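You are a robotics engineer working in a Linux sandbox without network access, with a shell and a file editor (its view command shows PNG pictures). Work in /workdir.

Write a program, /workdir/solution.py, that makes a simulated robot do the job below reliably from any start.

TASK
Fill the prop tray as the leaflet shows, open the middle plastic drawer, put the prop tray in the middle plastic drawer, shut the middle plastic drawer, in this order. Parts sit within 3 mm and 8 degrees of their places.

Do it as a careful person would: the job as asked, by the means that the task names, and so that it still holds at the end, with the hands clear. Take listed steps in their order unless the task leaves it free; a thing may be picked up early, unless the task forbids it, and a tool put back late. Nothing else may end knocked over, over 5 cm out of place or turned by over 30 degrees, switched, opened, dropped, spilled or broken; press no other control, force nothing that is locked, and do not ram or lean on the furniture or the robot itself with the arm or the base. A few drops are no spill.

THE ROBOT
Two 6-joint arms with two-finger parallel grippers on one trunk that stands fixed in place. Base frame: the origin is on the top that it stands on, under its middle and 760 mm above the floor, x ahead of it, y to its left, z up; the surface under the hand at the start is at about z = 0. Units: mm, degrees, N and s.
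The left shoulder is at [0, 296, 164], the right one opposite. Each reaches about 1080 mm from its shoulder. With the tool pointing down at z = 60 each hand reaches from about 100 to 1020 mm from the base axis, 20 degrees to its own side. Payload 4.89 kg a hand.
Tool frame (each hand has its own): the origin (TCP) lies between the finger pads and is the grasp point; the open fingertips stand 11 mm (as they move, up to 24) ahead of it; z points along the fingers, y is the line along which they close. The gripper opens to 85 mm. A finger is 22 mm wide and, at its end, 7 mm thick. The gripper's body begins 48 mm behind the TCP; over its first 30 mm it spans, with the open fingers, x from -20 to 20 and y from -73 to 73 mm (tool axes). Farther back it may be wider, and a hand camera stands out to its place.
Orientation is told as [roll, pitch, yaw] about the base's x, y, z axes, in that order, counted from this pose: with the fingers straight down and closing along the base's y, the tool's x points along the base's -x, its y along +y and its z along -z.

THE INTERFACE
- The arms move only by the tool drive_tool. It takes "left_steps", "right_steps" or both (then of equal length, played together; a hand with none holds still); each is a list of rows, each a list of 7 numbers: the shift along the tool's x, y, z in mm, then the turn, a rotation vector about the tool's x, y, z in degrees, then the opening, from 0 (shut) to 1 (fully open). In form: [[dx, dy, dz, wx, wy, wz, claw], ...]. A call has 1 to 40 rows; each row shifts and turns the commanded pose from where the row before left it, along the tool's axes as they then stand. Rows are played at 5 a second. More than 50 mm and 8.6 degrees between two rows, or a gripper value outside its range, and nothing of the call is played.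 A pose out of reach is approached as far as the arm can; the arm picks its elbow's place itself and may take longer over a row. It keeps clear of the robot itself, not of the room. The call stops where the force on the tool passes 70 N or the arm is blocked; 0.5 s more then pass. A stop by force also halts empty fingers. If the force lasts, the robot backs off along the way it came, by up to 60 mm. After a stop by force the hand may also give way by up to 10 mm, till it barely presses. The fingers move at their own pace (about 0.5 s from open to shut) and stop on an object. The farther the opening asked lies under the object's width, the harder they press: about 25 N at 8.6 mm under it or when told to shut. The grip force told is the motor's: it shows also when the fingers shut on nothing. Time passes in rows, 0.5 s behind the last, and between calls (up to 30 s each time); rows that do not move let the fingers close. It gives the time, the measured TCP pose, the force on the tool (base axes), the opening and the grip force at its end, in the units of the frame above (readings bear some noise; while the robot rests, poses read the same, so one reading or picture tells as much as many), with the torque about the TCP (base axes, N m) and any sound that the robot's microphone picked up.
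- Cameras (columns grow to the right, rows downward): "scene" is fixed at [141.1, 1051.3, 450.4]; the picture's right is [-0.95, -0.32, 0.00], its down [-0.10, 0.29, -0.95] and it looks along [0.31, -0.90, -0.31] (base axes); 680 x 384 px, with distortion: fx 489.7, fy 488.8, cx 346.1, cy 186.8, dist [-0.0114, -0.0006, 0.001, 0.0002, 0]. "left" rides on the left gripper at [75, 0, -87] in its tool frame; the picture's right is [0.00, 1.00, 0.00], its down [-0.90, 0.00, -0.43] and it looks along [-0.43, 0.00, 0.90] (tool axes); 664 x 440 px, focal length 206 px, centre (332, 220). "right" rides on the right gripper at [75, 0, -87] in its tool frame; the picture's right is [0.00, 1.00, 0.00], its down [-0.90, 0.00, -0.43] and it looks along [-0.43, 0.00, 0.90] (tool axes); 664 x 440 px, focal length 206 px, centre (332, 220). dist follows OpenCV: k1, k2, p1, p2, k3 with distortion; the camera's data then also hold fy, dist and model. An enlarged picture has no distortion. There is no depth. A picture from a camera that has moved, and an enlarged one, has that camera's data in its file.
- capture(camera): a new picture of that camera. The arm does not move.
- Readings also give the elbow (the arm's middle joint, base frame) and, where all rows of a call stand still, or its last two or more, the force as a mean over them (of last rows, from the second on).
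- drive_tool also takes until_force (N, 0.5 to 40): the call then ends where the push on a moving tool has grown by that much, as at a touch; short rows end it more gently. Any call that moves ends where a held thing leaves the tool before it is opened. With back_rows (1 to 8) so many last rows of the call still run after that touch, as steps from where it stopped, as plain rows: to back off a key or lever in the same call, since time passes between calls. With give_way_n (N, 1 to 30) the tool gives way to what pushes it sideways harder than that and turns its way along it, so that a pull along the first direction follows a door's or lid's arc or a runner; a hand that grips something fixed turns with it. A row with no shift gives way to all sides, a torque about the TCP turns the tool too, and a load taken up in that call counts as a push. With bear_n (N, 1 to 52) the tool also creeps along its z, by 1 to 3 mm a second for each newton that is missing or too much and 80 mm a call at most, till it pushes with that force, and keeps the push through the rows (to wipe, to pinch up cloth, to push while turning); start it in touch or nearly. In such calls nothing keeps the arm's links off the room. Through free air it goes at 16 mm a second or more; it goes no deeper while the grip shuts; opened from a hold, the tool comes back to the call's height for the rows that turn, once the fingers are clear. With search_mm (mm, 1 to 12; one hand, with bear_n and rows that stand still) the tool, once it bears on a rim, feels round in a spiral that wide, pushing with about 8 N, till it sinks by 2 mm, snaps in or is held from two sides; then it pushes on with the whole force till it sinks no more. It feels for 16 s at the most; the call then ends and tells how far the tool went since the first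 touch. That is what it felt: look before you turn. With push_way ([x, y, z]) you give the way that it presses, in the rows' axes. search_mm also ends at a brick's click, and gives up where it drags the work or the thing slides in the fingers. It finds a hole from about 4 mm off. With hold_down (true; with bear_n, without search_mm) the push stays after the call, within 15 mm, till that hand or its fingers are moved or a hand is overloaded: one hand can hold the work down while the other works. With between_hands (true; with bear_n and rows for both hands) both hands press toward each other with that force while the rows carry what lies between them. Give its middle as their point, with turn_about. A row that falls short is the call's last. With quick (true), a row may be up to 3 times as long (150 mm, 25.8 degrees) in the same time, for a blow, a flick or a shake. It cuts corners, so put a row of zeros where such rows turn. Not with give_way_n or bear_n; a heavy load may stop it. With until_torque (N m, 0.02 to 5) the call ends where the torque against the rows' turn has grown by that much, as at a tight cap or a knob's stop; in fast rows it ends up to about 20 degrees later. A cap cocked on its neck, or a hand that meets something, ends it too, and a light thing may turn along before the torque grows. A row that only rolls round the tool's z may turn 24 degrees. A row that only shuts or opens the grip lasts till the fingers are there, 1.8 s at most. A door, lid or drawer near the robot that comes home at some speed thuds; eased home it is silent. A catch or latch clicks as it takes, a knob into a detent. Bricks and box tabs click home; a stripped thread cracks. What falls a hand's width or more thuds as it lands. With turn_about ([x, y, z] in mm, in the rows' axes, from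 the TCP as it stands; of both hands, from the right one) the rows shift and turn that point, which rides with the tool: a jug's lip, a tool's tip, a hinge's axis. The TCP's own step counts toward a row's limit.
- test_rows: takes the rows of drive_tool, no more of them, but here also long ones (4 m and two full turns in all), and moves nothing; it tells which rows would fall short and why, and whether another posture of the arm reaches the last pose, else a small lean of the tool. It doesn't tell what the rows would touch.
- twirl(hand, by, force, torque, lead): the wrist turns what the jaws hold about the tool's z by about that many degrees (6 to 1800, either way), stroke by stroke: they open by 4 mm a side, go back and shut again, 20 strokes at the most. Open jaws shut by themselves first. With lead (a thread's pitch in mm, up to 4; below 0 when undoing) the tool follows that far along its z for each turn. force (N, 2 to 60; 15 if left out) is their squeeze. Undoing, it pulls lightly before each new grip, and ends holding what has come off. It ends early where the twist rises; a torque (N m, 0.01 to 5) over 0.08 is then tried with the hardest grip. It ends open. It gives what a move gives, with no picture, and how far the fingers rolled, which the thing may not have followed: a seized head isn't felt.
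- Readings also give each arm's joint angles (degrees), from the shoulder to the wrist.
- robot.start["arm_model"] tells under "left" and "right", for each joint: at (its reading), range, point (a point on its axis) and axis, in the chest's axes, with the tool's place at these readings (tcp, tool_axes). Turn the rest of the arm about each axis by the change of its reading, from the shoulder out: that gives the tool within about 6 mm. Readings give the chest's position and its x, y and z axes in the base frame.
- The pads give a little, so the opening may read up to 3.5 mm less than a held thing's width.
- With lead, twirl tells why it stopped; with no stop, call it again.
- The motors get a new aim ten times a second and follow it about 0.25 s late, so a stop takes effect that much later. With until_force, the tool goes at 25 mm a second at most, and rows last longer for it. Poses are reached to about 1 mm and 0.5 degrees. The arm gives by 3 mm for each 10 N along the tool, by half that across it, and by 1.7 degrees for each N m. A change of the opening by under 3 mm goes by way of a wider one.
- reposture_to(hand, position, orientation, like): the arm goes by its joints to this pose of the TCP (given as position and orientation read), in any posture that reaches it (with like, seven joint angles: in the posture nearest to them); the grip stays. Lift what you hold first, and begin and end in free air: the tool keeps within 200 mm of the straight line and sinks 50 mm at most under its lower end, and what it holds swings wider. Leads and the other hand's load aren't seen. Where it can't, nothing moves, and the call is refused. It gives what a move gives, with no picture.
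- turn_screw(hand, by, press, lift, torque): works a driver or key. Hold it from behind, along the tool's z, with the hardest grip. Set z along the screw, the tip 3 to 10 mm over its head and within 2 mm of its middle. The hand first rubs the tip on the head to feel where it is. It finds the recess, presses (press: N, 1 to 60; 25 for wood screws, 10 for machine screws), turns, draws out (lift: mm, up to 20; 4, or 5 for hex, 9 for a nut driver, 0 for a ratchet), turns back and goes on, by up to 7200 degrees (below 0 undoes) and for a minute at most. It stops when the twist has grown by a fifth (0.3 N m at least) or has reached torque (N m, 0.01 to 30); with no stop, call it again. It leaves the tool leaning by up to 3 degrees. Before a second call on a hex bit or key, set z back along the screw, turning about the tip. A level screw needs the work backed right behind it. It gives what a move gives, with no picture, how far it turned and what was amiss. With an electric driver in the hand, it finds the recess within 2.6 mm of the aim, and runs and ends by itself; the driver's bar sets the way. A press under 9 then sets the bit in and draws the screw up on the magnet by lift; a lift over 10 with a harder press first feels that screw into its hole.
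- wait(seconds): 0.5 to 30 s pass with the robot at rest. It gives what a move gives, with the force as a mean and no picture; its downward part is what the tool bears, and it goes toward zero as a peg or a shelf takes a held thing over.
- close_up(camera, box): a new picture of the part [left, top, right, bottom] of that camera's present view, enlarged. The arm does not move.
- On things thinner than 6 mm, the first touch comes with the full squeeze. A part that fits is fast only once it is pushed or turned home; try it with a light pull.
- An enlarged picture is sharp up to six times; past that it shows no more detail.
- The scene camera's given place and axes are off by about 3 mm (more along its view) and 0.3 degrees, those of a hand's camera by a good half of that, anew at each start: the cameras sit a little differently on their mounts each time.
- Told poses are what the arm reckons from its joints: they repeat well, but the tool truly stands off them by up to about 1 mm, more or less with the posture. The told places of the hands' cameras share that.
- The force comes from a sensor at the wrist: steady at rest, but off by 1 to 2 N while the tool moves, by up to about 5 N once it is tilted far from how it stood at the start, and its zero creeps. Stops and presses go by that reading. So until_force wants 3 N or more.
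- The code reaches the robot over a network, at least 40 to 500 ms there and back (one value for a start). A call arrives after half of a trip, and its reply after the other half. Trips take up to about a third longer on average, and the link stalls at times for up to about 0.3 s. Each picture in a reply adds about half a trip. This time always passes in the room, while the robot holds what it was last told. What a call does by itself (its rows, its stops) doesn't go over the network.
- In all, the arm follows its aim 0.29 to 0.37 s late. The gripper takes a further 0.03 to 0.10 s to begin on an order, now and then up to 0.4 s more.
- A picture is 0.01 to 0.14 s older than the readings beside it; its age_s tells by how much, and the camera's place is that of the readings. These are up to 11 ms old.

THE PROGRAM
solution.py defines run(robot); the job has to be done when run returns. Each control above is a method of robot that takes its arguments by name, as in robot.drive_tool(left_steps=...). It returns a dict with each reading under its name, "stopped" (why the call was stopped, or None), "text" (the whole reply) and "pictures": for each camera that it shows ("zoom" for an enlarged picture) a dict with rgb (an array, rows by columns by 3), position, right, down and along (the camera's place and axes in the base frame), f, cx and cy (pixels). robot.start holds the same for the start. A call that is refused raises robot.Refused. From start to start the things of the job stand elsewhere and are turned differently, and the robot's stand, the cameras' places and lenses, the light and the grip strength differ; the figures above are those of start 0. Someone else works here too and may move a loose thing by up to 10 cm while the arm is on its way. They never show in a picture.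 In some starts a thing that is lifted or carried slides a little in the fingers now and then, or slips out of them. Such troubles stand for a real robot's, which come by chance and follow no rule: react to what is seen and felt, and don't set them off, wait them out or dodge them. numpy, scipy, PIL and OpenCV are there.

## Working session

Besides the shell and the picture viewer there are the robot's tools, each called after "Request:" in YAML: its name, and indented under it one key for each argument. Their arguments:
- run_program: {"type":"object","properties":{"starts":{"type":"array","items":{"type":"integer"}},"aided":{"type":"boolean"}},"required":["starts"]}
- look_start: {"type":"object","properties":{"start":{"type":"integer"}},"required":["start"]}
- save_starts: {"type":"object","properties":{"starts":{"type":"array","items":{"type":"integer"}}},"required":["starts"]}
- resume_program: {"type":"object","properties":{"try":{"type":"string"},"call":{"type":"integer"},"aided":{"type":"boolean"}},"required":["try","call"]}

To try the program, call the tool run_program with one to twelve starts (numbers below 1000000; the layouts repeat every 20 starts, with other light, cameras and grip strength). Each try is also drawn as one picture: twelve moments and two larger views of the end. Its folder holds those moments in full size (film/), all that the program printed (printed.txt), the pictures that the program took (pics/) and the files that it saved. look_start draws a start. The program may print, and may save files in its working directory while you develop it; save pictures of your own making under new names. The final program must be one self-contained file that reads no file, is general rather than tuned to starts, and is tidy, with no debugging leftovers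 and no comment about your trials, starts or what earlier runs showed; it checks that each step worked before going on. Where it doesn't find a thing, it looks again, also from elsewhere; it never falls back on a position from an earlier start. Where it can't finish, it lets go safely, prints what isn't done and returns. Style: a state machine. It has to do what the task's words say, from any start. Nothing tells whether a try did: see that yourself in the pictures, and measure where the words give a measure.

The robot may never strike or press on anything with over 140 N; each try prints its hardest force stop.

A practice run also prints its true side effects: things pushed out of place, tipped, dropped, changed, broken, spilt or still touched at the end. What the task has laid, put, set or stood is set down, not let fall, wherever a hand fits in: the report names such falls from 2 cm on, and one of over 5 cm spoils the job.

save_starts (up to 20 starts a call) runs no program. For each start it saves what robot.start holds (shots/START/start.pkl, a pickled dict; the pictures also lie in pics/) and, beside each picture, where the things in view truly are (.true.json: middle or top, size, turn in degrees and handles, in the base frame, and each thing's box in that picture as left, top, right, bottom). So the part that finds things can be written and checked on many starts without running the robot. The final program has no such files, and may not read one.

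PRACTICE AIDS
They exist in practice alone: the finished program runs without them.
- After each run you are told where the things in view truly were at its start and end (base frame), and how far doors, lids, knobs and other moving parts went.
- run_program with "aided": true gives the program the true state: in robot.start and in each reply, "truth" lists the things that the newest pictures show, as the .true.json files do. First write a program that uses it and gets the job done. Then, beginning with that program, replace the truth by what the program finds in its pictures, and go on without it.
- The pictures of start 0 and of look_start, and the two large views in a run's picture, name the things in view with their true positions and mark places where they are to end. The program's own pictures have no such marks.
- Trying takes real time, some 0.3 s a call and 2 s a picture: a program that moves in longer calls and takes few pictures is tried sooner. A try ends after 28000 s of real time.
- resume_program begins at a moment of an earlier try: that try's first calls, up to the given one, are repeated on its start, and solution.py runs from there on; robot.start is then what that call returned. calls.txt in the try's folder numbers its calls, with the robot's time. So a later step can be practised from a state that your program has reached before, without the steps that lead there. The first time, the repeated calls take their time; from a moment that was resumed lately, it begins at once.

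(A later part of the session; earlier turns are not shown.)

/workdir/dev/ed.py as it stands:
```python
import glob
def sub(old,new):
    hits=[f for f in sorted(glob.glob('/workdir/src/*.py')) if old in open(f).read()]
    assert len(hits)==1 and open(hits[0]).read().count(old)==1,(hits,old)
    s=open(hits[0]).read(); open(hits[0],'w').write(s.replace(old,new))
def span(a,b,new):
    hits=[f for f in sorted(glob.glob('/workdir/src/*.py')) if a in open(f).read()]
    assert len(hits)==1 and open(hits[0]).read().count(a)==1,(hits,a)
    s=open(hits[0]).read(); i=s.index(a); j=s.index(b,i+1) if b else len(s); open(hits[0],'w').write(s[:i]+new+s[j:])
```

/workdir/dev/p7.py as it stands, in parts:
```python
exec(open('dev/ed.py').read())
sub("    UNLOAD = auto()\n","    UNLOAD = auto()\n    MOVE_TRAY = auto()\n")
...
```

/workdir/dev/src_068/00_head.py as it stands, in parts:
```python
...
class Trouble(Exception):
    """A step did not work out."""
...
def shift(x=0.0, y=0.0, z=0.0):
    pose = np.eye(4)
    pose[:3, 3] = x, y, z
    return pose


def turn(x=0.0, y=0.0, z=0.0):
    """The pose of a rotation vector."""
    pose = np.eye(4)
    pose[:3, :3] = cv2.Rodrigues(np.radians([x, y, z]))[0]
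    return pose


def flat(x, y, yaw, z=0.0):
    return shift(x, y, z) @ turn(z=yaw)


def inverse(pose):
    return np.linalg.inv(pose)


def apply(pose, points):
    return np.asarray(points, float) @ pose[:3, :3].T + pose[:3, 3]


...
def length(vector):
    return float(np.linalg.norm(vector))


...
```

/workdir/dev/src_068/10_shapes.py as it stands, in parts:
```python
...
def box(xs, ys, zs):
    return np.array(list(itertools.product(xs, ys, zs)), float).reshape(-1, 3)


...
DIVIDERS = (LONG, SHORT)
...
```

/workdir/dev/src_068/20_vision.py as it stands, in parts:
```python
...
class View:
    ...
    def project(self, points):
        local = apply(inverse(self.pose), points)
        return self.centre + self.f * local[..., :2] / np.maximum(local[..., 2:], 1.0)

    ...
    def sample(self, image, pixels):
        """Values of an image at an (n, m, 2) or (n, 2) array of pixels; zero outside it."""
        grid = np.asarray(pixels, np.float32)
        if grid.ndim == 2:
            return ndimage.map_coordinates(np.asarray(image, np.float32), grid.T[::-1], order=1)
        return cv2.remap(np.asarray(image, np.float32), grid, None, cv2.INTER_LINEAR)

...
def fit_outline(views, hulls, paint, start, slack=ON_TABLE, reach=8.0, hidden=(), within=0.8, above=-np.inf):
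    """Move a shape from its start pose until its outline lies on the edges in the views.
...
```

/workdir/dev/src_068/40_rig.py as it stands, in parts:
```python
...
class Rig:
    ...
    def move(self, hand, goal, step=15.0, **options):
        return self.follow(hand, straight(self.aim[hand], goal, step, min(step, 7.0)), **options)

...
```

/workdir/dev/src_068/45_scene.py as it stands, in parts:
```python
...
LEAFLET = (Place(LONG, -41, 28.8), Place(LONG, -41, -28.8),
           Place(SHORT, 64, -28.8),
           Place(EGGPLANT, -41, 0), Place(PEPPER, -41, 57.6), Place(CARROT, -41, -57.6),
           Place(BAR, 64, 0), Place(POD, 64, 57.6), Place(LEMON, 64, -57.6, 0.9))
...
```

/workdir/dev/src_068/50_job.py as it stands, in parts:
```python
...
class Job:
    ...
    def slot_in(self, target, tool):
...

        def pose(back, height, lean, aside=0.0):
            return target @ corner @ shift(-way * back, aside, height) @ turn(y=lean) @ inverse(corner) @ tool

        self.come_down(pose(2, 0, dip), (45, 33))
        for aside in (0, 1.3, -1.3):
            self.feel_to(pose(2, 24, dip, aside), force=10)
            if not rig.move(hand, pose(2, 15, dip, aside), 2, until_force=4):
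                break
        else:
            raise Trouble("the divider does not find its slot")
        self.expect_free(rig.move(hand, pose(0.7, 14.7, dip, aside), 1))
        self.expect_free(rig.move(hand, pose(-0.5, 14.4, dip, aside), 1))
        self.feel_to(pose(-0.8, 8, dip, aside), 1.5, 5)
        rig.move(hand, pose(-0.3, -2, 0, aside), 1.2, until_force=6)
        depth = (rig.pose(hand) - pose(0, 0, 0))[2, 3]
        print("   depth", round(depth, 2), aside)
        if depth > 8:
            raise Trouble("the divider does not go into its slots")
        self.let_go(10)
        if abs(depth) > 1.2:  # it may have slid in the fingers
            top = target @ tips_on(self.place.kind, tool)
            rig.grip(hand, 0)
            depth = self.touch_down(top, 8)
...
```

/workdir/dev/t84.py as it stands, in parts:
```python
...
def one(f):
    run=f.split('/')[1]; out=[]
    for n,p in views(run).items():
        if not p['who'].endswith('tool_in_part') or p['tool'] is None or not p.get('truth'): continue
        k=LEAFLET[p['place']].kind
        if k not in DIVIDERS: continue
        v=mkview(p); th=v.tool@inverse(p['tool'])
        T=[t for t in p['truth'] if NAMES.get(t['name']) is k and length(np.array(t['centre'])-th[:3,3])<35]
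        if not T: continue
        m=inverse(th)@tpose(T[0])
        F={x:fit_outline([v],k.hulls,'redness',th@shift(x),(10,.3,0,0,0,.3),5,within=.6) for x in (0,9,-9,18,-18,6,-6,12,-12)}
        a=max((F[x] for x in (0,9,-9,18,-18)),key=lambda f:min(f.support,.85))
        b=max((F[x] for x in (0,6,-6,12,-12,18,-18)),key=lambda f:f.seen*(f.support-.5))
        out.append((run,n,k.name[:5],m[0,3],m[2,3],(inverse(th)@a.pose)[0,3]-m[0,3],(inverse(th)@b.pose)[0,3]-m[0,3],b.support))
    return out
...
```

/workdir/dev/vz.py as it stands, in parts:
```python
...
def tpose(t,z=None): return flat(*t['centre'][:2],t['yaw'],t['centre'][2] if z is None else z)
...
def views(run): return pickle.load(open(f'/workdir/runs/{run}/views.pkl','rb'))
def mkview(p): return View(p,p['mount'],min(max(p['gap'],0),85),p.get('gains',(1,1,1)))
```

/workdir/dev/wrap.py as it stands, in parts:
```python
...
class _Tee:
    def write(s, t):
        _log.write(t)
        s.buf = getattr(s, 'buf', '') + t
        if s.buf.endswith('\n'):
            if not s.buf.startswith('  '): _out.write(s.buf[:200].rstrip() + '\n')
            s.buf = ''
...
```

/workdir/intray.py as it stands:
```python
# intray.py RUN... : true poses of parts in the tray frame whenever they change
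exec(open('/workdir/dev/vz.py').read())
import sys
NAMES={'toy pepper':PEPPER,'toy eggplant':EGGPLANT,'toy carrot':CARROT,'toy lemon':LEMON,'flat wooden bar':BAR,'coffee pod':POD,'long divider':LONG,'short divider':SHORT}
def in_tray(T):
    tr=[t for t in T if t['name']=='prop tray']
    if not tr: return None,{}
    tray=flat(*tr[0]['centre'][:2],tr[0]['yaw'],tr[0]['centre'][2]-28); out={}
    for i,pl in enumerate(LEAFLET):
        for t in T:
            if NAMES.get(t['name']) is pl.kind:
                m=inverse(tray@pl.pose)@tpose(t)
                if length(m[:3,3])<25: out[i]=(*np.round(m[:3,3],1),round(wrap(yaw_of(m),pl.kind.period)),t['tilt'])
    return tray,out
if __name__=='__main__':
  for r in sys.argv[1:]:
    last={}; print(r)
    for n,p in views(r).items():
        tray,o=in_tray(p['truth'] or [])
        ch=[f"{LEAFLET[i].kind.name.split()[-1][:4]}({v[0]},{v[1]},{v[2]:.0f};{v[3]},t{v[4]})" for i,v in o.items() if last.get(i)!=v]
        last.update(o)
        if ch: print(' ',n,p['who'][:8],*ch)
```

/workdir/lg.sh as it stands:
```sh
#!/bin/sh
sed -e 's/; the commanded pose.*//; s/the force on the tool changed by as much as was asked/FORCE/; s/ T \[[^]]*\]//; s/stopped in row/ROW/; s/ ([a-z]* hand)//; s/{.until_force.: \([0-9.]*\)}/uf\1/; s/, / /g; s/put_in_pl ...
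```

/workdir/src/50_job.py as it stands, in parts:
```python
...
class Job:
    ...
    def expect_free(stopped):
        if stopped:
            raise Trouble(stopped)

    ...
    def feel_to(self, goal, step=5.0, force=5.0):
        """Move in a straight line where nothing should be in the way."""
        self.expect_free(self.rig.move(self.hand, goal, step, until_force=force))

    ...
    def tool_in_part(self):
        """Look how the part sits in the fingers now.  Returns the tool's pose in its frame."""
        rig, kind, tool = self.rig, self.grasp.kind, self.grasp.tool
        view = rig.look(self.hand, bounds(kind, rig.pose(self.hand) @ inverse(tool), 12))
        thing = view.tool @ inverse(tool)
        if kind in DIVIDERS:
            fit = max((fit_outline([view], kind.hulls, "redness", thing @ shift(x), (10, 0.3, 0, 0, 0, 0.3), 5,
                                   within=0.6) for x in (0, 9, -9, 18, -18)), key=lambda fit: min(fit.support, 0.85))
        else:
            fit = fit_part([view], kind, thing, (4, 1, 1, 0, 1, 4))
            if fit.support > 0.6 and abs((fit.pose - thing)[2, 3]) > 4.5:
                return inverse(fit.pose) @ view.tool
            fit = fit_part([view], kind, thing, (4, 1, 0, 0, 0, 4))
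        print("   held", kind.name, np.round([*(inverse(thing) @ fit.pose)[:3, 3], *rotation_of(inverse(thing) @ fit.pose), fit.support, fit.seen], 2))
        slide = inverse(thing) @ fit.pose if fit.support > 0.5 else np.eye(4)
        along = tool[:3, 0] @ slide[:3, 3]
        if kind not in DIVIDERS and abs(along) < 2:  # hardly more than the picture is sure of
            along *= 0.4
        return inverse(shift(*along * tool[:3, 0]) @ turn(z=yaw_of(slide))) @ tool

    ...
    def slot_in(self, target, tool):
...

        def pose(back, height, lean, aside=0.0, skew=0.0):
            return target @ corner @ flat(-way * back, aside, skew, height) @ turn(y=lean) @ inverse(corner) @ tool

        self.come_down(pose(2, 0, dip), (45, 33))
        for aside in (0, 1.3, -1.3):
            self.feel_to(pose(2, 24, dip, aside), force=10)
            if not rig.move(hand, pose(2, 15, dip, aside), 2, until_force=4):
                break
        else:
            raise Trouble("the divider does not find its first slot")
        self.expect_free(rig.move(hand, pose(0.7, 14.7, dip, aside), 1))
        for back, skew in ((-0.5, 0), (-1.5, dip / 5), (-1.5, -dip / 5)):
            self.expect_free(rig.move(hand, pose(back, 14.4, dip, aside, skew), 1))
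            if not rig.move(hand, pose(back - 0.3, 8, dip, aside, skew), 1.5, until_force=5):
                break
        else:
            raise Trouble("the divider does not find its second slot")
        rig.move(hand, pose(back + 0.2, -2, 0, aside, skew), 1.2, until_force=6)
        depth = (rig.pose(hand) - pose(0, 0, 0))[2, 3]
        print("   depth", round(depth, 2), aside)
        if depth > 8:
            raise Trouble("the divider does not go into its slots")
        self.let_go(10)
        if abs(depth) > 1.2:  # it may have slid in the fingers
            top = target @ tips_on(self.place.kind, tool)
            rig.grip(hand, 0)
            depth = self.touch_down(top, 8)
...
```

```bash
cd /workdir && sed -n 1,135p src/20_vision.py
```

```text
# ---------------------------------------------------------------- pictures

MOUNT = shift(75, 0, -87.5) @ turn(y=-25.5) @ turn(z=90)  # a hand camera in its tool's frame
LENS_F, LENS_CENTRE = 206.0, np.array([332.0, 220.0])
TABLE_COLOUR = np.array([1.445, 1.0, 0.465])  # red, green and blue of the table top, without a colour cast


def between(values, low, high):
    return (values > low) & (values < high)


class View:
    """A picture from a hand camera; `mount` is where it truly sits on the tool, `gains` undo its colour cast."""

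    def __init__(self, picture, mount=MOUNT, gap=FULL_GAP, gains=(1, 1, 1)):
        told = shift(*picture["position"])
        told[:3, :3] = np.column_stack([picture["right"], picture["down"], picture["along"]])
        self.tool = told @ inverse(MOUNT)
        self.pose = self.tool @ mount
        self.f = picture["f"]
        self.centre = np.array([picture["cx"], picture["cy"]]) - 0.5
        raw = cv2.GaussianBlur(np.asarray(picture["rgb"], np.float32) / 255, (0, 0), 0.8)
        self.rgb, self.burnt, self.shape = raw * np.float32(gains), raw[..., 0] > 0.97, raw.shape[:2]
        self.open = ~self._gripper_mask(gap)
        self._restore_red()
        self.tint = self.rgb - 0.9 * self.rgb.mean(axis=2, keepdims=True)
        red, _, blue = cv2.split(self.rgb)
        self.shades = {"redness": np.log(red + 0.08), "blueness": np.log(blue + 0.08), "coolness": 2 * (blue - red)}
        self._paints = self._classify()

    def project(self, points):
        local = apply(inverse(self.pose), points)
        return self.centre + self.f * local[..., :2] / np.maximum(local[..., 2:], 1.0)

    def lift(self, pixels, z):
        """Where the rays of these pixels meet the level z."""
        slopes = (np.asarray(pixels, float) - self.centre) / self.f
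        rays = slopes @ self.pose[:3, :2].T + self.pose[:3, 2]
        return self.pose[:3, 3] + rays * (z - self.pose[2, 3]) / np.minimum(rays[..., 2:], -1e-3)

    def sample(self, image, pixels):
        """Values of an image at an (n, m, 2) or (n, 2) array of pixels; zero outside it."""
        grid = np.asarray(pixels, np.float32)
        if grid.ndim == 2:
            return ndimage.map_coordinates(np.asarray(image, np.float32), grid.T[::-1], order=1)
        return cv2.remap(np.asarray(image, np.float32), grid, None, cv2.INTER_LINEAR)

    def cover(self, hulls, pose=np.eye(4), grow=0):
        """The pixels that these convex pieces cover."""
        mask = np.zeros(self.shape, np.uint8)
        for hull in hulls:
            corners = np.clip(self.project(apply(pose, hull)), -2e4, 2e4)
            polygon = cv2.convexHull(np.round(corners).astype(np.int32))
            cv2.fillConvexPoly(mask, polygon, 1)
            if grow:
                cv2.polylines(mask, [polygon], True, 1, 2 * int(grow) + 1)
        return mask > 0

    def paint(self, name):
        return self._paints[name]

    def _gripper_mask(self, gap):
        tip, half = tip_reach(gap), gap / 2
        back = np.vstack([box((-8, 8), (half, half + 13), (tip - 7,)), box((-12, 12), (half, half + 16), (tip - 38,))])
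        links = np.vstack([box((-20, 20), (half, half + 34), (tip - 39,)), box((-20, 20), (8, 75), (-70,))])
        pieces = [*finger_pads(gap), back, links, back * (1, -1, 1), links * (1, -1, 1),
                  box((-20, 25), (-40, 40), (-54, -70))]
        return self.cover(pieces, self.tool, 2 + self.f / 150)

    def _restore_red(self):
        """Where red is burnt out, take it as high as the green and the blue of the table top nearby imply."""
        red, green, blue = cv2.split(self.rgb)
        plain = between(blue, 0.33 * green, 0.62 * green) & (red > green) & self.open
        implied = self._local_mean(blue + 1.83 * (green - blue), plain, 0.67)
        implied[(green < 0.64 * implied) & (blue < 0.33 * green)] *= 1.22  # a deep orange holds more of it
        self.rgb[..., 0] = np.where(self.burnt & (blue < 0.85 * green), np.maximum(red, implied), red)

    def _classify(self):
        """Colour classes, judged against the table top nearby, since light and cameras differ."""
        hue, sat, val = cv2.split(cv2.cvtColor(self.rgb, cv2.COLOR_RGB2HSV))
        hue = wrap(hue - 140) + 140
        plain = between(hue, 28.5, 40) & between(sat, 0.5, 0.86) & (val > 0.25) & self.open
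        d_hue, d_sat, d_val = (hue - self._local_mean(hue, plain, 33.5), sat - self._local_mean(sat, plain, 0.68),
                               val / self._local_mean(val, plain, 0.67))
        d_hue = np.where(self.burnt & (d_hue > 0), np.maximum(d_hue - 4, 0), d_hue)
        green = between(hue, 62, 175) & (sat > 0.3) & (val > 0.06)
        orange = between(d_hue, -20, -4.5) & (sat > 0.76) & (d_val > 0.4)
        table = between(d_hue, -6.5, 6) & (d_sat > -0.2) & (d_val > 0.25) & ~orange
        lid = between(d_hue, 2.5, 70) & between(sat, 0.25, 0.8) & ((d_val > 1.06) | between(d_hue, 7, 35))
        white = (sat < 0.3) & (d_val > 0.62)
        return {
            "table": table,
            "thing": ~table,
            "carrot": orange | green,
            "red": between(hue, -18, 13) & (sat > 0.55) & (d_val > 0.25),
            "yellow": between(d_hue, 5, 28) & (sat > 0.8) & (d_val > 0.45),
            "lid": lid,
            "cup": white | between(d_hue, 3, 70) | (between(d_hue, -1, 3) & (d_sat > 0.07)),
            "blue": between(hue, 195, 224) & (sat > 0.55) & (d_val > 0.12),
            "violet": between(hue, 226, 300) & (sat > 0.3) & (val > 0.04),
            "slate": (d_val < 0.92) & ((sat < 0.36) | (between(hue, 160, 226) & (sat < 0.55))),
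            "pale": (d_sat < -0.14) & (d_val > 0.5),
            "wood": (d_sat < -0.14) & (d_val > 0.5) & (sat > 0.22),
            "white": white,
            "finger": (sat * d_val < 0.42) & (d_val < 0.75),
        }

    def _local_mean(self, channel, where, usual):
        def spread(image):
            return cv2.GaussianBlur(cv2.resize(image, (83, 55), interpolation=cv2.INTER_AREA), (0, 0), self.f / 50)
        weight = where.astype(np.float32)
        typical = np.median(channel[where]) if where.sum() > 500 else usual
        mean = (spread(channel * weight) + 0.02 * typical) / (spread(weight) + 0.02)
        return cv2.resize(mean.astype(np.float32), self.shape[::-1])


def white_balance(picture):
    """The gains that give the table top its true colour.  Its blue counts less, since its sheen alters that."""
    gains = np.ones(3)
    for _ in range(2):
        view = View(picture, gains=gains)
        hue, sat, val = cv2.split(cv2.cvtColor(view.rgb, cv2.COLOR_RGB2HSV))
        table = between(hue, 15, 65) & (sat > 0.4) & (val > 0.2) & view.open
        if np.sum(table & ~view.burnt) > 2000:
            red, green, blue = (view.rgb[table] / gains).T
            gains = TABLE_COLOUR / (np.median((red / green)[~view.burnt[table]]), 1, np.median(blue / green))
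            gains[2] **= 0.75
    return gains


# ---------------------------------------------------------------- fitting outlines

@dataclass
class Fit:
    pose: np.ndarray
```

```bash
cd /workdir && cat > dev/t85.py <<'EOF'
exec(open('/workdir/intray.py').read().split("if __name__")[0])
from multiprocessing import Pool
def held_divider(view,kind,thing):
    half=np.copysign(kind.size[0]/2,(inverse(thing)@view.pose)[0,3])
    slides=np.sign(half)*np.arange(-22,22,.25)
    lines=apply(thing,box(half+slides,(-5,-.7,0,.7,5),(-10,))).reshape(-1,5,3)
    light=view.sample(view.rgb.min(axis=2),view.project(lines))
    strip,beside=light[:,1:4].max(axis=1),np.median(light[:,::4])
    x=slides[np.cumsum(strip-(beside+np.percentile(strip,95))/2).argmax()]
    return x,fit_outline([view],kind.hulls,'redness',thing@shift(x),(10,.3,0,0,0,.3),3,within=.6)
def one(f):
    run=f.split('/')[1]; out=[]
    for n,p in views(run).items():
        if not p['who'].endswith('tool_in_part') or p['tool'] is None or not p.get('truth'): continue
        k=LEAFLET[p['place']].kind
        if k not in DIVIDERS: continue
        v=mkview(p); th=v.tool@inverse(p['tool'])
        T=[t for t in p['truth'] if NAMES.get(t['name']) is k and length(np.array(t['centre'])-th[:3,3])<35]
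        if not T: continue
        m=inverse(th)@tpose(T[0])
        F={x:fit_outline([v],k.hulls,'redness',th@shift(x),(10,.3,0,0,0,.3),5,within=.6) for x in (0,9,-9,18,-18)}
        a=max((F[x] for x in (0,9,-9,18,-18)),key=lambda f:min(f.support,.85))
        x,b=held_divider(v,k,th)
        out.append((run,n,k.name[:5],m[0,3],m[2,3],(inverse(th)@a.pose)[0,3]-m[0,3],(inverse(th)@b.pose)[0,3]-m[0,3],x-m[0,3],b.support))
    return out
R=sum(Pool(4).map(one,[f for f in sorted(_g.glob('runs/*/views.pkl')) if int(f.split('/')[1][:3])>=22]),[])
print(len(R),[(np.mean([r[i] for r in R]).round(2),np.std([r[i] for r in R]).round(2)) for i in (5,6,7)],min(r[8] for r in R))
for r in R:
    if max(abs(r[5]),abs(r[6]))>1.8 or abs(r[3])>3: print(*r[:3],np.round(r[3:],2))
EOF
python3 dev/t85.py
```

```text
278 [(np.float64(0.41), np.float64(0.83)), (np.float64(1.74), np.float64(2.81)), (np.float64(3.04), np.float64(2.53))] 0.875
022_start32 80 short [0.62 0.6  0.7  7.31 7.13 1.  ]
022_start35 92 short [ 0.28 -0.16  0.49  6.68  6.22  1.  ]
022_start37 76 short [-0.19  0.61  1.09  7.58  7.44  1.  ]
022_start38 28 long  [ 3.77  0.55 -4.01  2.37  2.48  1.  ]
022_start38 76 short [ 1.28 -0.1  -0.28  6.56  6.47  1.  ]
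022_start39 28 long  [ 0.38  0.35 -0.2   2.27  2.62  1.  ]
022_start39 52 long  [ 0.2   0.7  -0.03  2.72  3.05  1.  ]
022_start39 76 short [0.89 0.89 0.36 7.17 7.36 1.  ]
036_start40 76 short [-0.85 -0.26  1.24  7.61  7.85  1.  ]
036_start41 76 short [-1.37  1.01  1.58  8.03  7.87  1.  ]
036_start42 76 short [ 0.79 -3.68 -0.53  6.59  5.71  1.  ]
036_start44 76 short [0.07 0.23 1.71 8.07 7.68 1.  ]
036_start46 76 short [ 0.76 -0.34  0.56  6.89  6.74  1.  ]
039_start49 28 long  [ 0.33 -0.3   0.11  2.75  2.92  1.  ]
039_start49 76 short [1.17 0.28 0.12 6.53 6.58 1.  ]
039_start51 76 short [-0.12  0.11  0.89  7.12  7.12  1.  ]
039_start53 76 short [-1.25  0.17  1.5   8.09  7.75  1.  ]
040_start55 76 short [-0.6  -0.89  0.72  7.72  7.1   1.  ]
040_start56 76 short [ 0.59 -0.22  0.54  7.18  6.66  1.  ]
040_start57 76 short [ 1.26 -0.02 -0.17  6.2   6.24  1.  ]
040_start58 76 short [0.92 0.51 0.76 7.35 7.33 1.  ]
040_start59 28 long  [ 0.78 -0.34 -2.01  3.38  3.72  1.  ]
040_start59 52 long  [ 0.84 -0.02 -0.18  2.82  3.16  0.98]
040_start59 76 short [-0.   -0.14  0.35  6.96  7.25  1.  ]
042_start61 80 short [-0.65  0.22  1.04  7.75  7.4   1.  ]
042_start62 76 short [-0.61 -0.3   1.35  8.33  7.86  1.  ]
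045_start63 183 short [-0.63 -0.56  1.57  8.21  7.88  1.  ]
045_start65 136 short [-0.18 -0.86  0.97  6.88  7.43  1.  ]
045_start66 151 short [0.58 0.08 0.77 7.47 7.17 1.  ]
046_start74 70 long  [0.35 0.1  0.47 3.16 3.4  1.  ]
046_start74 176 short [ 0.45 -0.04  1.05  7.83  6.8   1.  ]
047_start71 237 short [ 0.84 -0.24  0.22  6.74  6.66  1.  ]
047_start75 200 short [ 0.51 -0.76  0.64  9.41  9.49  0.94]
047_start76 144 short [ 0.4  -0.79  0.41  7.21  6.6   1.  ]
047_start77 199 short [-0.7   0.21  1.58  8.05  7.45  0.96]
048_start60 141 long  [ 0.15 -0.08 -0.13 -2.18 -2.4   1.  ]
048_start61 256 short [ 0.84 -0.14  0.95  7.36  7.41  1.  ]
048_start62 172 short [0.62 0.44 0.94 7.77 7.38 1.  ]
048_start70 350 short [ 0.78 -0.01  1.    7.51  7.47  0.95]
048_start72 48 long  [11.67 -0.1   0.66  0.67  1.08  1.  ]
048_start72 74 long  [10.62 -0.19  0.69  0.7   1.13  0.97]
048_start72 100 long  [12.36 -0.43  1.08  1.1   1.64  1.  ]
048_start72 126 long  [14.19  0.21  1.39  1.39  1.31  1.  ]
048_start72 152 long  [15.88  0.09  0.75  0.74  0.62  1.  ]
048_start72 256 short [-0.54  0.61  2.    8.92  8.29  1.  ]
049_start60 92 long  [ 0.44 -0.69  1.52 -3.28 -3.44  1.  ]
049_start60 263 short [ -0.   -11.87   2.77   2.79   2.75   1.  ]
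049_start60 289 short [-0.36 -0.53  1.11  7.38  7.36  1.  ]
049_start67 120 long  [-0.15 -0.41  0.49  3.65  3.9   1.  ]
049_start72 48 long  [9.6  0.27 1.23 1.24 1.65 1.  ]
049_start72 116 short [0.13 0.02 1.41 8.43 7.87 1.  ]
052_start44 238 short [-1.06  0.47  1.53  7.58  7.31  1.  ]
053_start78 76 short [-0.3   0.09  0.73  7.15  7.05  1.  ]
053_start79 28 long  [ 0.77  0.49 -2.29  4.    4.23  1.  ]
053_start80 28 long  [ 1.86 -0.31 -2.34  2.33  2.64  1.  ]
053_start80 76 short [-1.62 -0.02  1.95  1.95  2.37  1.  ]
053_start81 76 short [-0.35  0.07  1.16  7.71  7.85  1.  ]
053_start82 104 short [-0.14  0.3   0.44  7.58  6.64  1.  ]
054_start102 86 short [-0.09 -0.31  0.82  7.71  7.84  0.95]
054_start82 104 short [-0.38 -0.04  1.26  7.79  7.63  1.  ]
054_start85 76 short [-0.45  0.42  1.25  8.15  7.7   1.  ]
054_start86 76 short [ 0.17 -0.34  0.76  7.29  5.58  0.95]
068_start2011 76 short [-0.23  0.24  1.14  7.67  7.48  1.  ]
068_start4017 76 short [-0.69  0.33  0.74  6.69  6.69  1.  ]
068_start4019 76 short [-0.87  0.07  1.44  7.98  8.37  1.  ]
068_start4086 76 short [ 0.43 -0.25  0.94  7.53  7.57  0.95]
069_start89 142 short [ 0.58 -2.35 -0.09  6.18  6.17  1.  ]
069_start92 80 short [-1.33 -0.08  1.96  8.35  8.33  1.  ]
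070_start88 94 short [ -1.18 -12.04  -1.82  -1.83  -1.32   1.  ]
070_start89 80 short [0.76 0.24 0.21 6.77 6.99 1.  ]
070_start93 28 long  [ 5.69 -0.23 -5.82  0.49  1.06  1.  ]
070_start93 74 long  [19.23 -0.99  0.26  0.26 -0.23  1.  ]
070_start93 126 short [0.88 0.44 0.32 6.94 6.62 1.  ]
```

```bash
cd /workdir && cat > dev/t85.py <<'EOF'
exec(open('/workdir/intray.py').read().split("if __name__")[0])
from multiprocessing import Pool
def held_divider(view,kind,thing,share):
    half=np.copysign(kind.size[0]/2,(inverse(thing)@view.pose)[0,3])
    slides=np.sign(half)*np.arange(-22,22,.25)
    lines=apply(thing,box(half+slides,(-5,-.7,0,.7,5),(-10,))).reshape(-1,5,3)
    light=view.sample(view.shades['redness'],view.project(lines))
    strip,beside=light[:,1:4].max(axis=1),np.median(light[:,::4])
    x=slides[np.cumsum(strip-beside-share*(np.percentile(strip,95)-beside)).argmax()]
    return fit_outline([view],kind.hulls,'redness',thing@shift(x),(10,.3,0,0,0,.3),5,within=.6)
def one(f):
    run=f.split('/')[1]; out=[]
    for n,p in views(run).items():
        if not p['who'].endswith('tool_in_part') or p['tool'] is None or not p.get('truth'): continue
        k=LEAFLET[p['place']].kind
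        if k not in DIVIDERS: continue
        v=mkview(p); th=v.tool@inverse(p['tool'])
        T=[t for t in p['truth'] if NAMES.get(t['name']) is k and length(np.array(t['centre'])-th[:3,3])<35]
        if not T: continue
        m=inverse(th)@tpose(T[0])
        F={x:fit_outline([v],k.hulls,'redness',th@shift(x),(10,.3,0,0,0,.3),5,within=.6) for x in (0,9,-9,18,-18)}
        a=max((F[x] for x in (0,9,-9,18,-18)),key=lambda f:min(f.support,.85))
        a2=max((F[x] for x in (0,9,-9,18,-18)),key=lambda f:min(f.support,.93))
        a3=max((F[x] for x in (0,9,-9,18,-18)),key=lambda f:f.support)
        out.append((run,n,k.name[:5],m[0,3],m[2,3],*[(inverse(th)@f.pose)[0,3]-m[0,3] for f in (a,a2,a3,*[held_divider(v,k,th,s) for s in (.3,.4,.5)])]))
    return out
R=sum(Pool(4).map(one,[f for f in sorted(_g.glob('runs/*/views.pkl')) if int(f.split('/')[1][:3])>=22]),[])
print(len(R),np.mean([r[5:] for r in R],0),np.std([r[5:] for r in R],0),(np.abs([r[5:] for r in R])>2.5).sum(0))
for r in R:
    if max(np.abs(r[5:]))>2.1: print(*r[:3],np.round(r[3:],2))
EOF
python3 dev/t85.py | head -50
```

```text
278 [ 0.41  0.43  0.52 -5.84  0.49  1.98] [ 0.83  0.74  0.84 10.6   6.36  4.71] [ 3  2  7 89 34 40]
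022_start32 80 short [0.62 0.6  0.7  0.7  0.7  0.7  0.71 7.3 ]
022_start34 28 long  [  0.73   0.45  -0.54  -0.54  -0.54 -22.48 -22.48  -0.54]
022_start34 52 long  [  0.87  -0.43  -0.26  -0.26  -0.26 -22.58 -22.58  -0.26]
022_start35 28 long  [  0.34  -0.92  -0.25  -0.25  -0.25 -22.1   -0.25  -0.25]
022_start37 28 long  [ -1.11   0.35   1.16   1.16   1.16 -20.64   1.17   1.18]
022_start37 76 short [-0.19  0.61  1.09  1.09  1.09  1.09  1.09  7.58]
022_start38 28 long  [  3.77   0.55  -4.01  -4.01  -0.51 -25.54  -0.53  -0.53]
022_start38 52 long  [  0.29  -0.64   0.2    0.2    0.2  -22.04   0.21   0.22]
022_start38 76 short [  1.28  -0.1   -0.28  -0.28  -0.28 -23.05  -0.26   6.57]
022_start39 52 long  [ 0.2   0.7  -0.03 -0.03 -0.03  2.71  2.71  2.72]
022_start39 76 short [0.89 0.89 0.36 0.36 0.36 0.36 0.36 7.16]
036_start40 52 long  [ -0.01   0.29  -0.41  -0.41  -0.41 -21.73  -0.41  -0.37]
036_start40 76 short [ -0.85  -0.26   1.24   1.24   1.24 -12.63   1.24   1.24]
036_start41 28 long  [ -1.82   0.21   1.37   1.37   1.37 -19.93   1.38   1.38]
036_start41 76 short [-1.37  1.01  1.58  1.58  1.58  1.58  1.59  8.08]
036_start42 28 long  [  0.25  -0.13   0.35   0.35   0.35 -22.     0.35   0.35]
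036_start44 28 long  [ -1.36   0.05   1.19   1.19   1.19 -20.37   1.19   1.19]
036_start44 52 long  [  0.06   0.04   1.04   1.04   1.04 -21.8    1.05   1.05]
036_start44 76 short [0.07 0.23 1.71 1.71 1.71 1.71 1.74 8.07]
036_start46 28 long  [  1.02   0.16  -0.52  -0.52  -0.52 -22.74  -0.52  -0.52]
039_start47 28 long  [  0.66 -11.4   -1.31  -1.31  -1.31 -22.42 -22.42  -1.31]
039_start47 55 long  [ -0.18  -0.07   0.35   0.35   0.35 -21.58   0.35   0.35]
039_start47 79 long  [  1.23  -2.81  -0.1   -0.1   -0.1  -22.97  -0.1   -0.1 ]
039_start48 28 long  [ -0.48   0.31   0.43   0.43   0.43 -21.27   0.44   0.44]
039_start49 28 long  [ 0.33 -0.3   0.11  0.11  2.76  0.11  0.12  0.12]
039_start50 52 long  [ -1.84   0.04   1.42   1.42   1.42 -19.91   1.42   1.42]
039_start51 28 long  [ -1.27   0.17   1.22   1.22   1.22 -20.48   1.22   1.22]
039_start53 28 long  [ -0.07  -0.03   0.72   0.72   0.72 -21.65   0.71   0.72]
039_start53 76 short [-1.25  0.17  1.5   1.5   1.5   1.5   1.5  19.89]
040_start54 28 long  [  0.84  -0.19  -0.39  -0.39  -0.39 -22.59  -0.39  -0.39]
040_start54 52 long  [ -0.04  -0.18   0.12   0.12   0.12 -21.71   0.11   0.11]
040_start54 76 short [0.2  0.49 0.81 0.81 0.81 0.81 0.82 7.26]
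040_start56 28 long  [  0.48   0.47  -0.23  -0.23  -0.23 -22.23  -0.22  -0.22]
040_start56 52 long  [  0.34   0.18   0.39   0.39   0.39 -22.09   0.4    0.4 ]
040_start56 76 short [  0.59  -0.22   0.54   0.54   0.54 -22.33   0.55   7.23]
040_start57 28 long  [  1.57   0.09  -0.98  -0.98  -0.98 -23.32  -0.98  -0.98]
040_start58 28 long  [ -0.16   0.99   0.21   0.21   0.21 -21.59   0.21   0.21]
040_start58 52 long  [ -0.12   0.8   -0.09  -0.09  -0.09 -21.62  -0.09  -0.09]
040_start58 76 short [  0.92   0.51   0.76   0.76   0.76 -22.63   0.77   7.35]
040_start59 28 long  [ 0.78 -0.34 -2.01 -2.01 -2.01  3.38  3.38  3.38]
040_start59 52 long  [ 0.84 -0.02 -0.18 -0.18 -0.18  2.82  2.82  2.82]
040_start59 76 short [-0.   -0.14  0.35  0.35  0.35  0.35  0.35  6.95]
042_start67 88 long  [ -0.27   1.26   0.08   0.08   0.08 -21.49 -21.49   0.08]
042_start67 112 long  [  0.32   0.54  -0.18  -0.18  -0.18 -22.07 -22.07  -0.18]
042_start70 28 long  [  0.37 -10.88  -1.14  -1.14  -1.14 -22.12  -1.14  -1.14]
042_start70 54 long  [  0.23   0.56   0.55   0.55   0.55 -21.99   0.56   0.56]
042_start70 78 long  [  0.66   0.59   0.11   0.11   0.11 -22.42   0.12   0.12]
042_start70 102 short [0.42 0.59 0.93 0.93 0.93 0.94 0.94 7.98]
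045_start64 46 long  [  0.22  -0.07   0.14   0.14   0.14 -21.97   0.15   0.15]Exception ignored on flushing sys.stdout:
BrokenPipeError: [Errno 32] Broken pipe
```

```bash
cd /workdir && python3 - <<'EOF'
s=open('dev/t85.py').read()
i=s.index("        F={x:"); j=s.index("    return out")
s=s[:i]+'''        F={x:fit_outline([v],k.hulls,'redness',th@shift(x),(10,.3,0,0,0,.3),5,within=.6) for x in (0,9,-9,18,-18,6,-6,12,-12)}
        A=[max((F[x] for x in xs),key=lambda f:min(f.support,c)) for xs in ((0,9,-9,18,-18),(0,6,-6,12,-12,18,-18)) for c in (.85,.93,.95,.97)]
        out.append((run,n,k.name[:5],m[0,3],m[2,3],*[(inverse(th)@f.pose)[0,3]-m[0,3] for f in A]))
'''+s[j:]
open('dev/t86.py','w').write(s)
EOF
python3 dev/t86.py | head -30
```

```text
278 [0.41 0.43 0.43 0.47 0.41 0.43 0.43 0.49] [0.83 0.74 0.74 0.82 0.83 0.74 0.74 0.9 ] [3 2 2 4 3 2 2 5]
022_start38 28 long  [ 3.77  0.55 -4.01 -4.01 -4.01 -4.01 -4.01 -4.01 -4.01 -4.01]
046_start73 98 long  [ 0.24 -0.42  0.51  0.51  0.51  5.57  0.51  0.51  0.51  5.55]
047_start75 200 short [ 0.51 -0.76  0.64  0.64  0.64  0.64  0.64  0.64  0.64  6.77]
049_start60 263 short [ -0.   -11.87   2.77   2.77   2.77   2.77   2.77   2.77   2.77   2.77]
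053_start79 28 long  [ 0.77  0.49 -2.29 -2.29 -2.29  4.02 -2.29 -2.29 -2.29  4.01]
053_start80 28 long  [ 1.86 -0.31 -2.34 -2.34 -2.34 -2.34 -2.34 -2.34 -2.34 -2.34]
070_start93 28 long  [ 5.69 -0.23 -5.82  0.49  0.49  0.49 -5.82  0.48  0.48  0.48]
```

```bash
cd /workdir && python3 - <<'EOF'
exec(open('dev/ed.py').read())
sub('''        def pose(back, height, lean, aside=0.0, skew=0.0):
            return target @ corner @ flat(-way * back, aside, skew, height) @ turn(y=lean) @ inverse(corner) @ tool
''','''        def pose(back, height, lean, aside=0.0):
            return target @ corner @ shift(-way * back, aside, height) @ turn(y=lean) @ inverse(corner) @ tool
''')
sub('''find its first slot''','''find its slot''')
sub('''        for back, skew in ((-0.5, 0), (-1.5, dip / 5), (-1.5, -dip / 5)):
            self.expect_free(rig.move(hand, pose(back, 14.4, dip, aside, skew), 1))
            if not rig.move(hand, pose(back - 0.3, 8, dip, aside, skew), 1.5, until_force=5):
                break
        else:
            raise Trouble("the divider does not find its second slot")
        rig.move(hand, pose(back + 0.2, -2, 0, aside, skew), 1.2, until_force=6)
''','''        self.expect_free(rig.move(hand, pose(-0.5, 14.4, dip, aside), 1))
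        self.feel_to(pose(-0.8, 8, dip, aside), 1.5, 5)
        rig.move(hand, pose(-0.3, -2, 0, aside), 1.2, until_force=6)
''')
sub('min(fit.support, 0.85)','min(fit.support, 0.93)')
EOF
./lg.sh 070_start93 170| grep -v "^     off" | sed -n '/^#44 /,/^#74 /p' | grep -v "^#.* [lr] n[0-9]"; cat tl.py | head -12
```

```text
   state INSPECT
#47 pic inspect/locate_tray ('prop tray' [292.0 13.0 28.0] -77.0 0) ('long divider' [310.0 63.0 23.0] -77.0 9)
   tray [-0.51  0.78  0.06  1.    1.  ]
   state SEARCH
#49 pic search
#51 pic search
#53 pic search
   rack [2.2  2.25 0.46 0.45]
   stray [(0.92 3 np.float64(447.5) np.float64(79.3) np.float64(9.8))]
   state PICK
   state SLIDE_CLEAR
SLIDE_CLEAR: the long divider cannot be got at
   state RECOVER
   state INSPECT
#57 pic inspect/locate_tray
   tray [-0.13 -0.08  0.02  1.    1.  ]
   state SEARCH
#59 pic search
#61 pic search
#63 pic search
   rack [1.47 0.58 0.65 0.82]
   stray [(0.96 20 np.float64(312.7) np.float64(44.6) np.float64(21.3))]
   state PICK
   grasp long divider right 2 True 23 [313.  45.  21.] [-0.  0. 20.]
#65 pic pick/sight
   sight [-0.    0.47 -0.11  0.93]
   state PLACE
#72 pic put/locate_tray ('prop tray' [291.0 12.0 28.0] -77.0 0) ('long divider' [278.0 75.0 139.0] -77.0 0)
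   tray [ 0.5  -1.14 -0.16  1.    0.93]
#74 pic put/tool_in_part ('long divider' [306.0 76.0 75.0] -77.0 0)
import sys,re
run,name=sys.argv[1:3]; lo=int(sys.argv[3]) if len(sys.argv)>3 else 0; hi=int(sys.argv[4]) if len(sys.argv)>4 else 9999
n=0; out=[]
for l in open(f'/workdir/runs/{run}/log.txt'):
    m=re.match(r'#(\d+)',l)
    if m: n=int(m[1])
    if not lo<=n<=hi: continue
    if ' pic ' in l:
        for t in re.findall(r"\('[^']*"+name+r"[^']*', ([^)]*)\)",l): out.append(f'\n#{n} TRUE '+t.replace('.0','').replace(',','')+';')
    elif re.match(r'   (stray|grasp|slide|unload|adjust|sight)|[A-Z]',l):
        out.append(re.sub(r'np.float64|[(),]| divider|wooden |stopped in |\((left|right) hand\).*|\.(?=[ \]])','',re.sub(' +',' ',l.strip()))[:70]+(f' #{n}' if l[0]!=' ' else '')+';')
print(' '.join(out))
```

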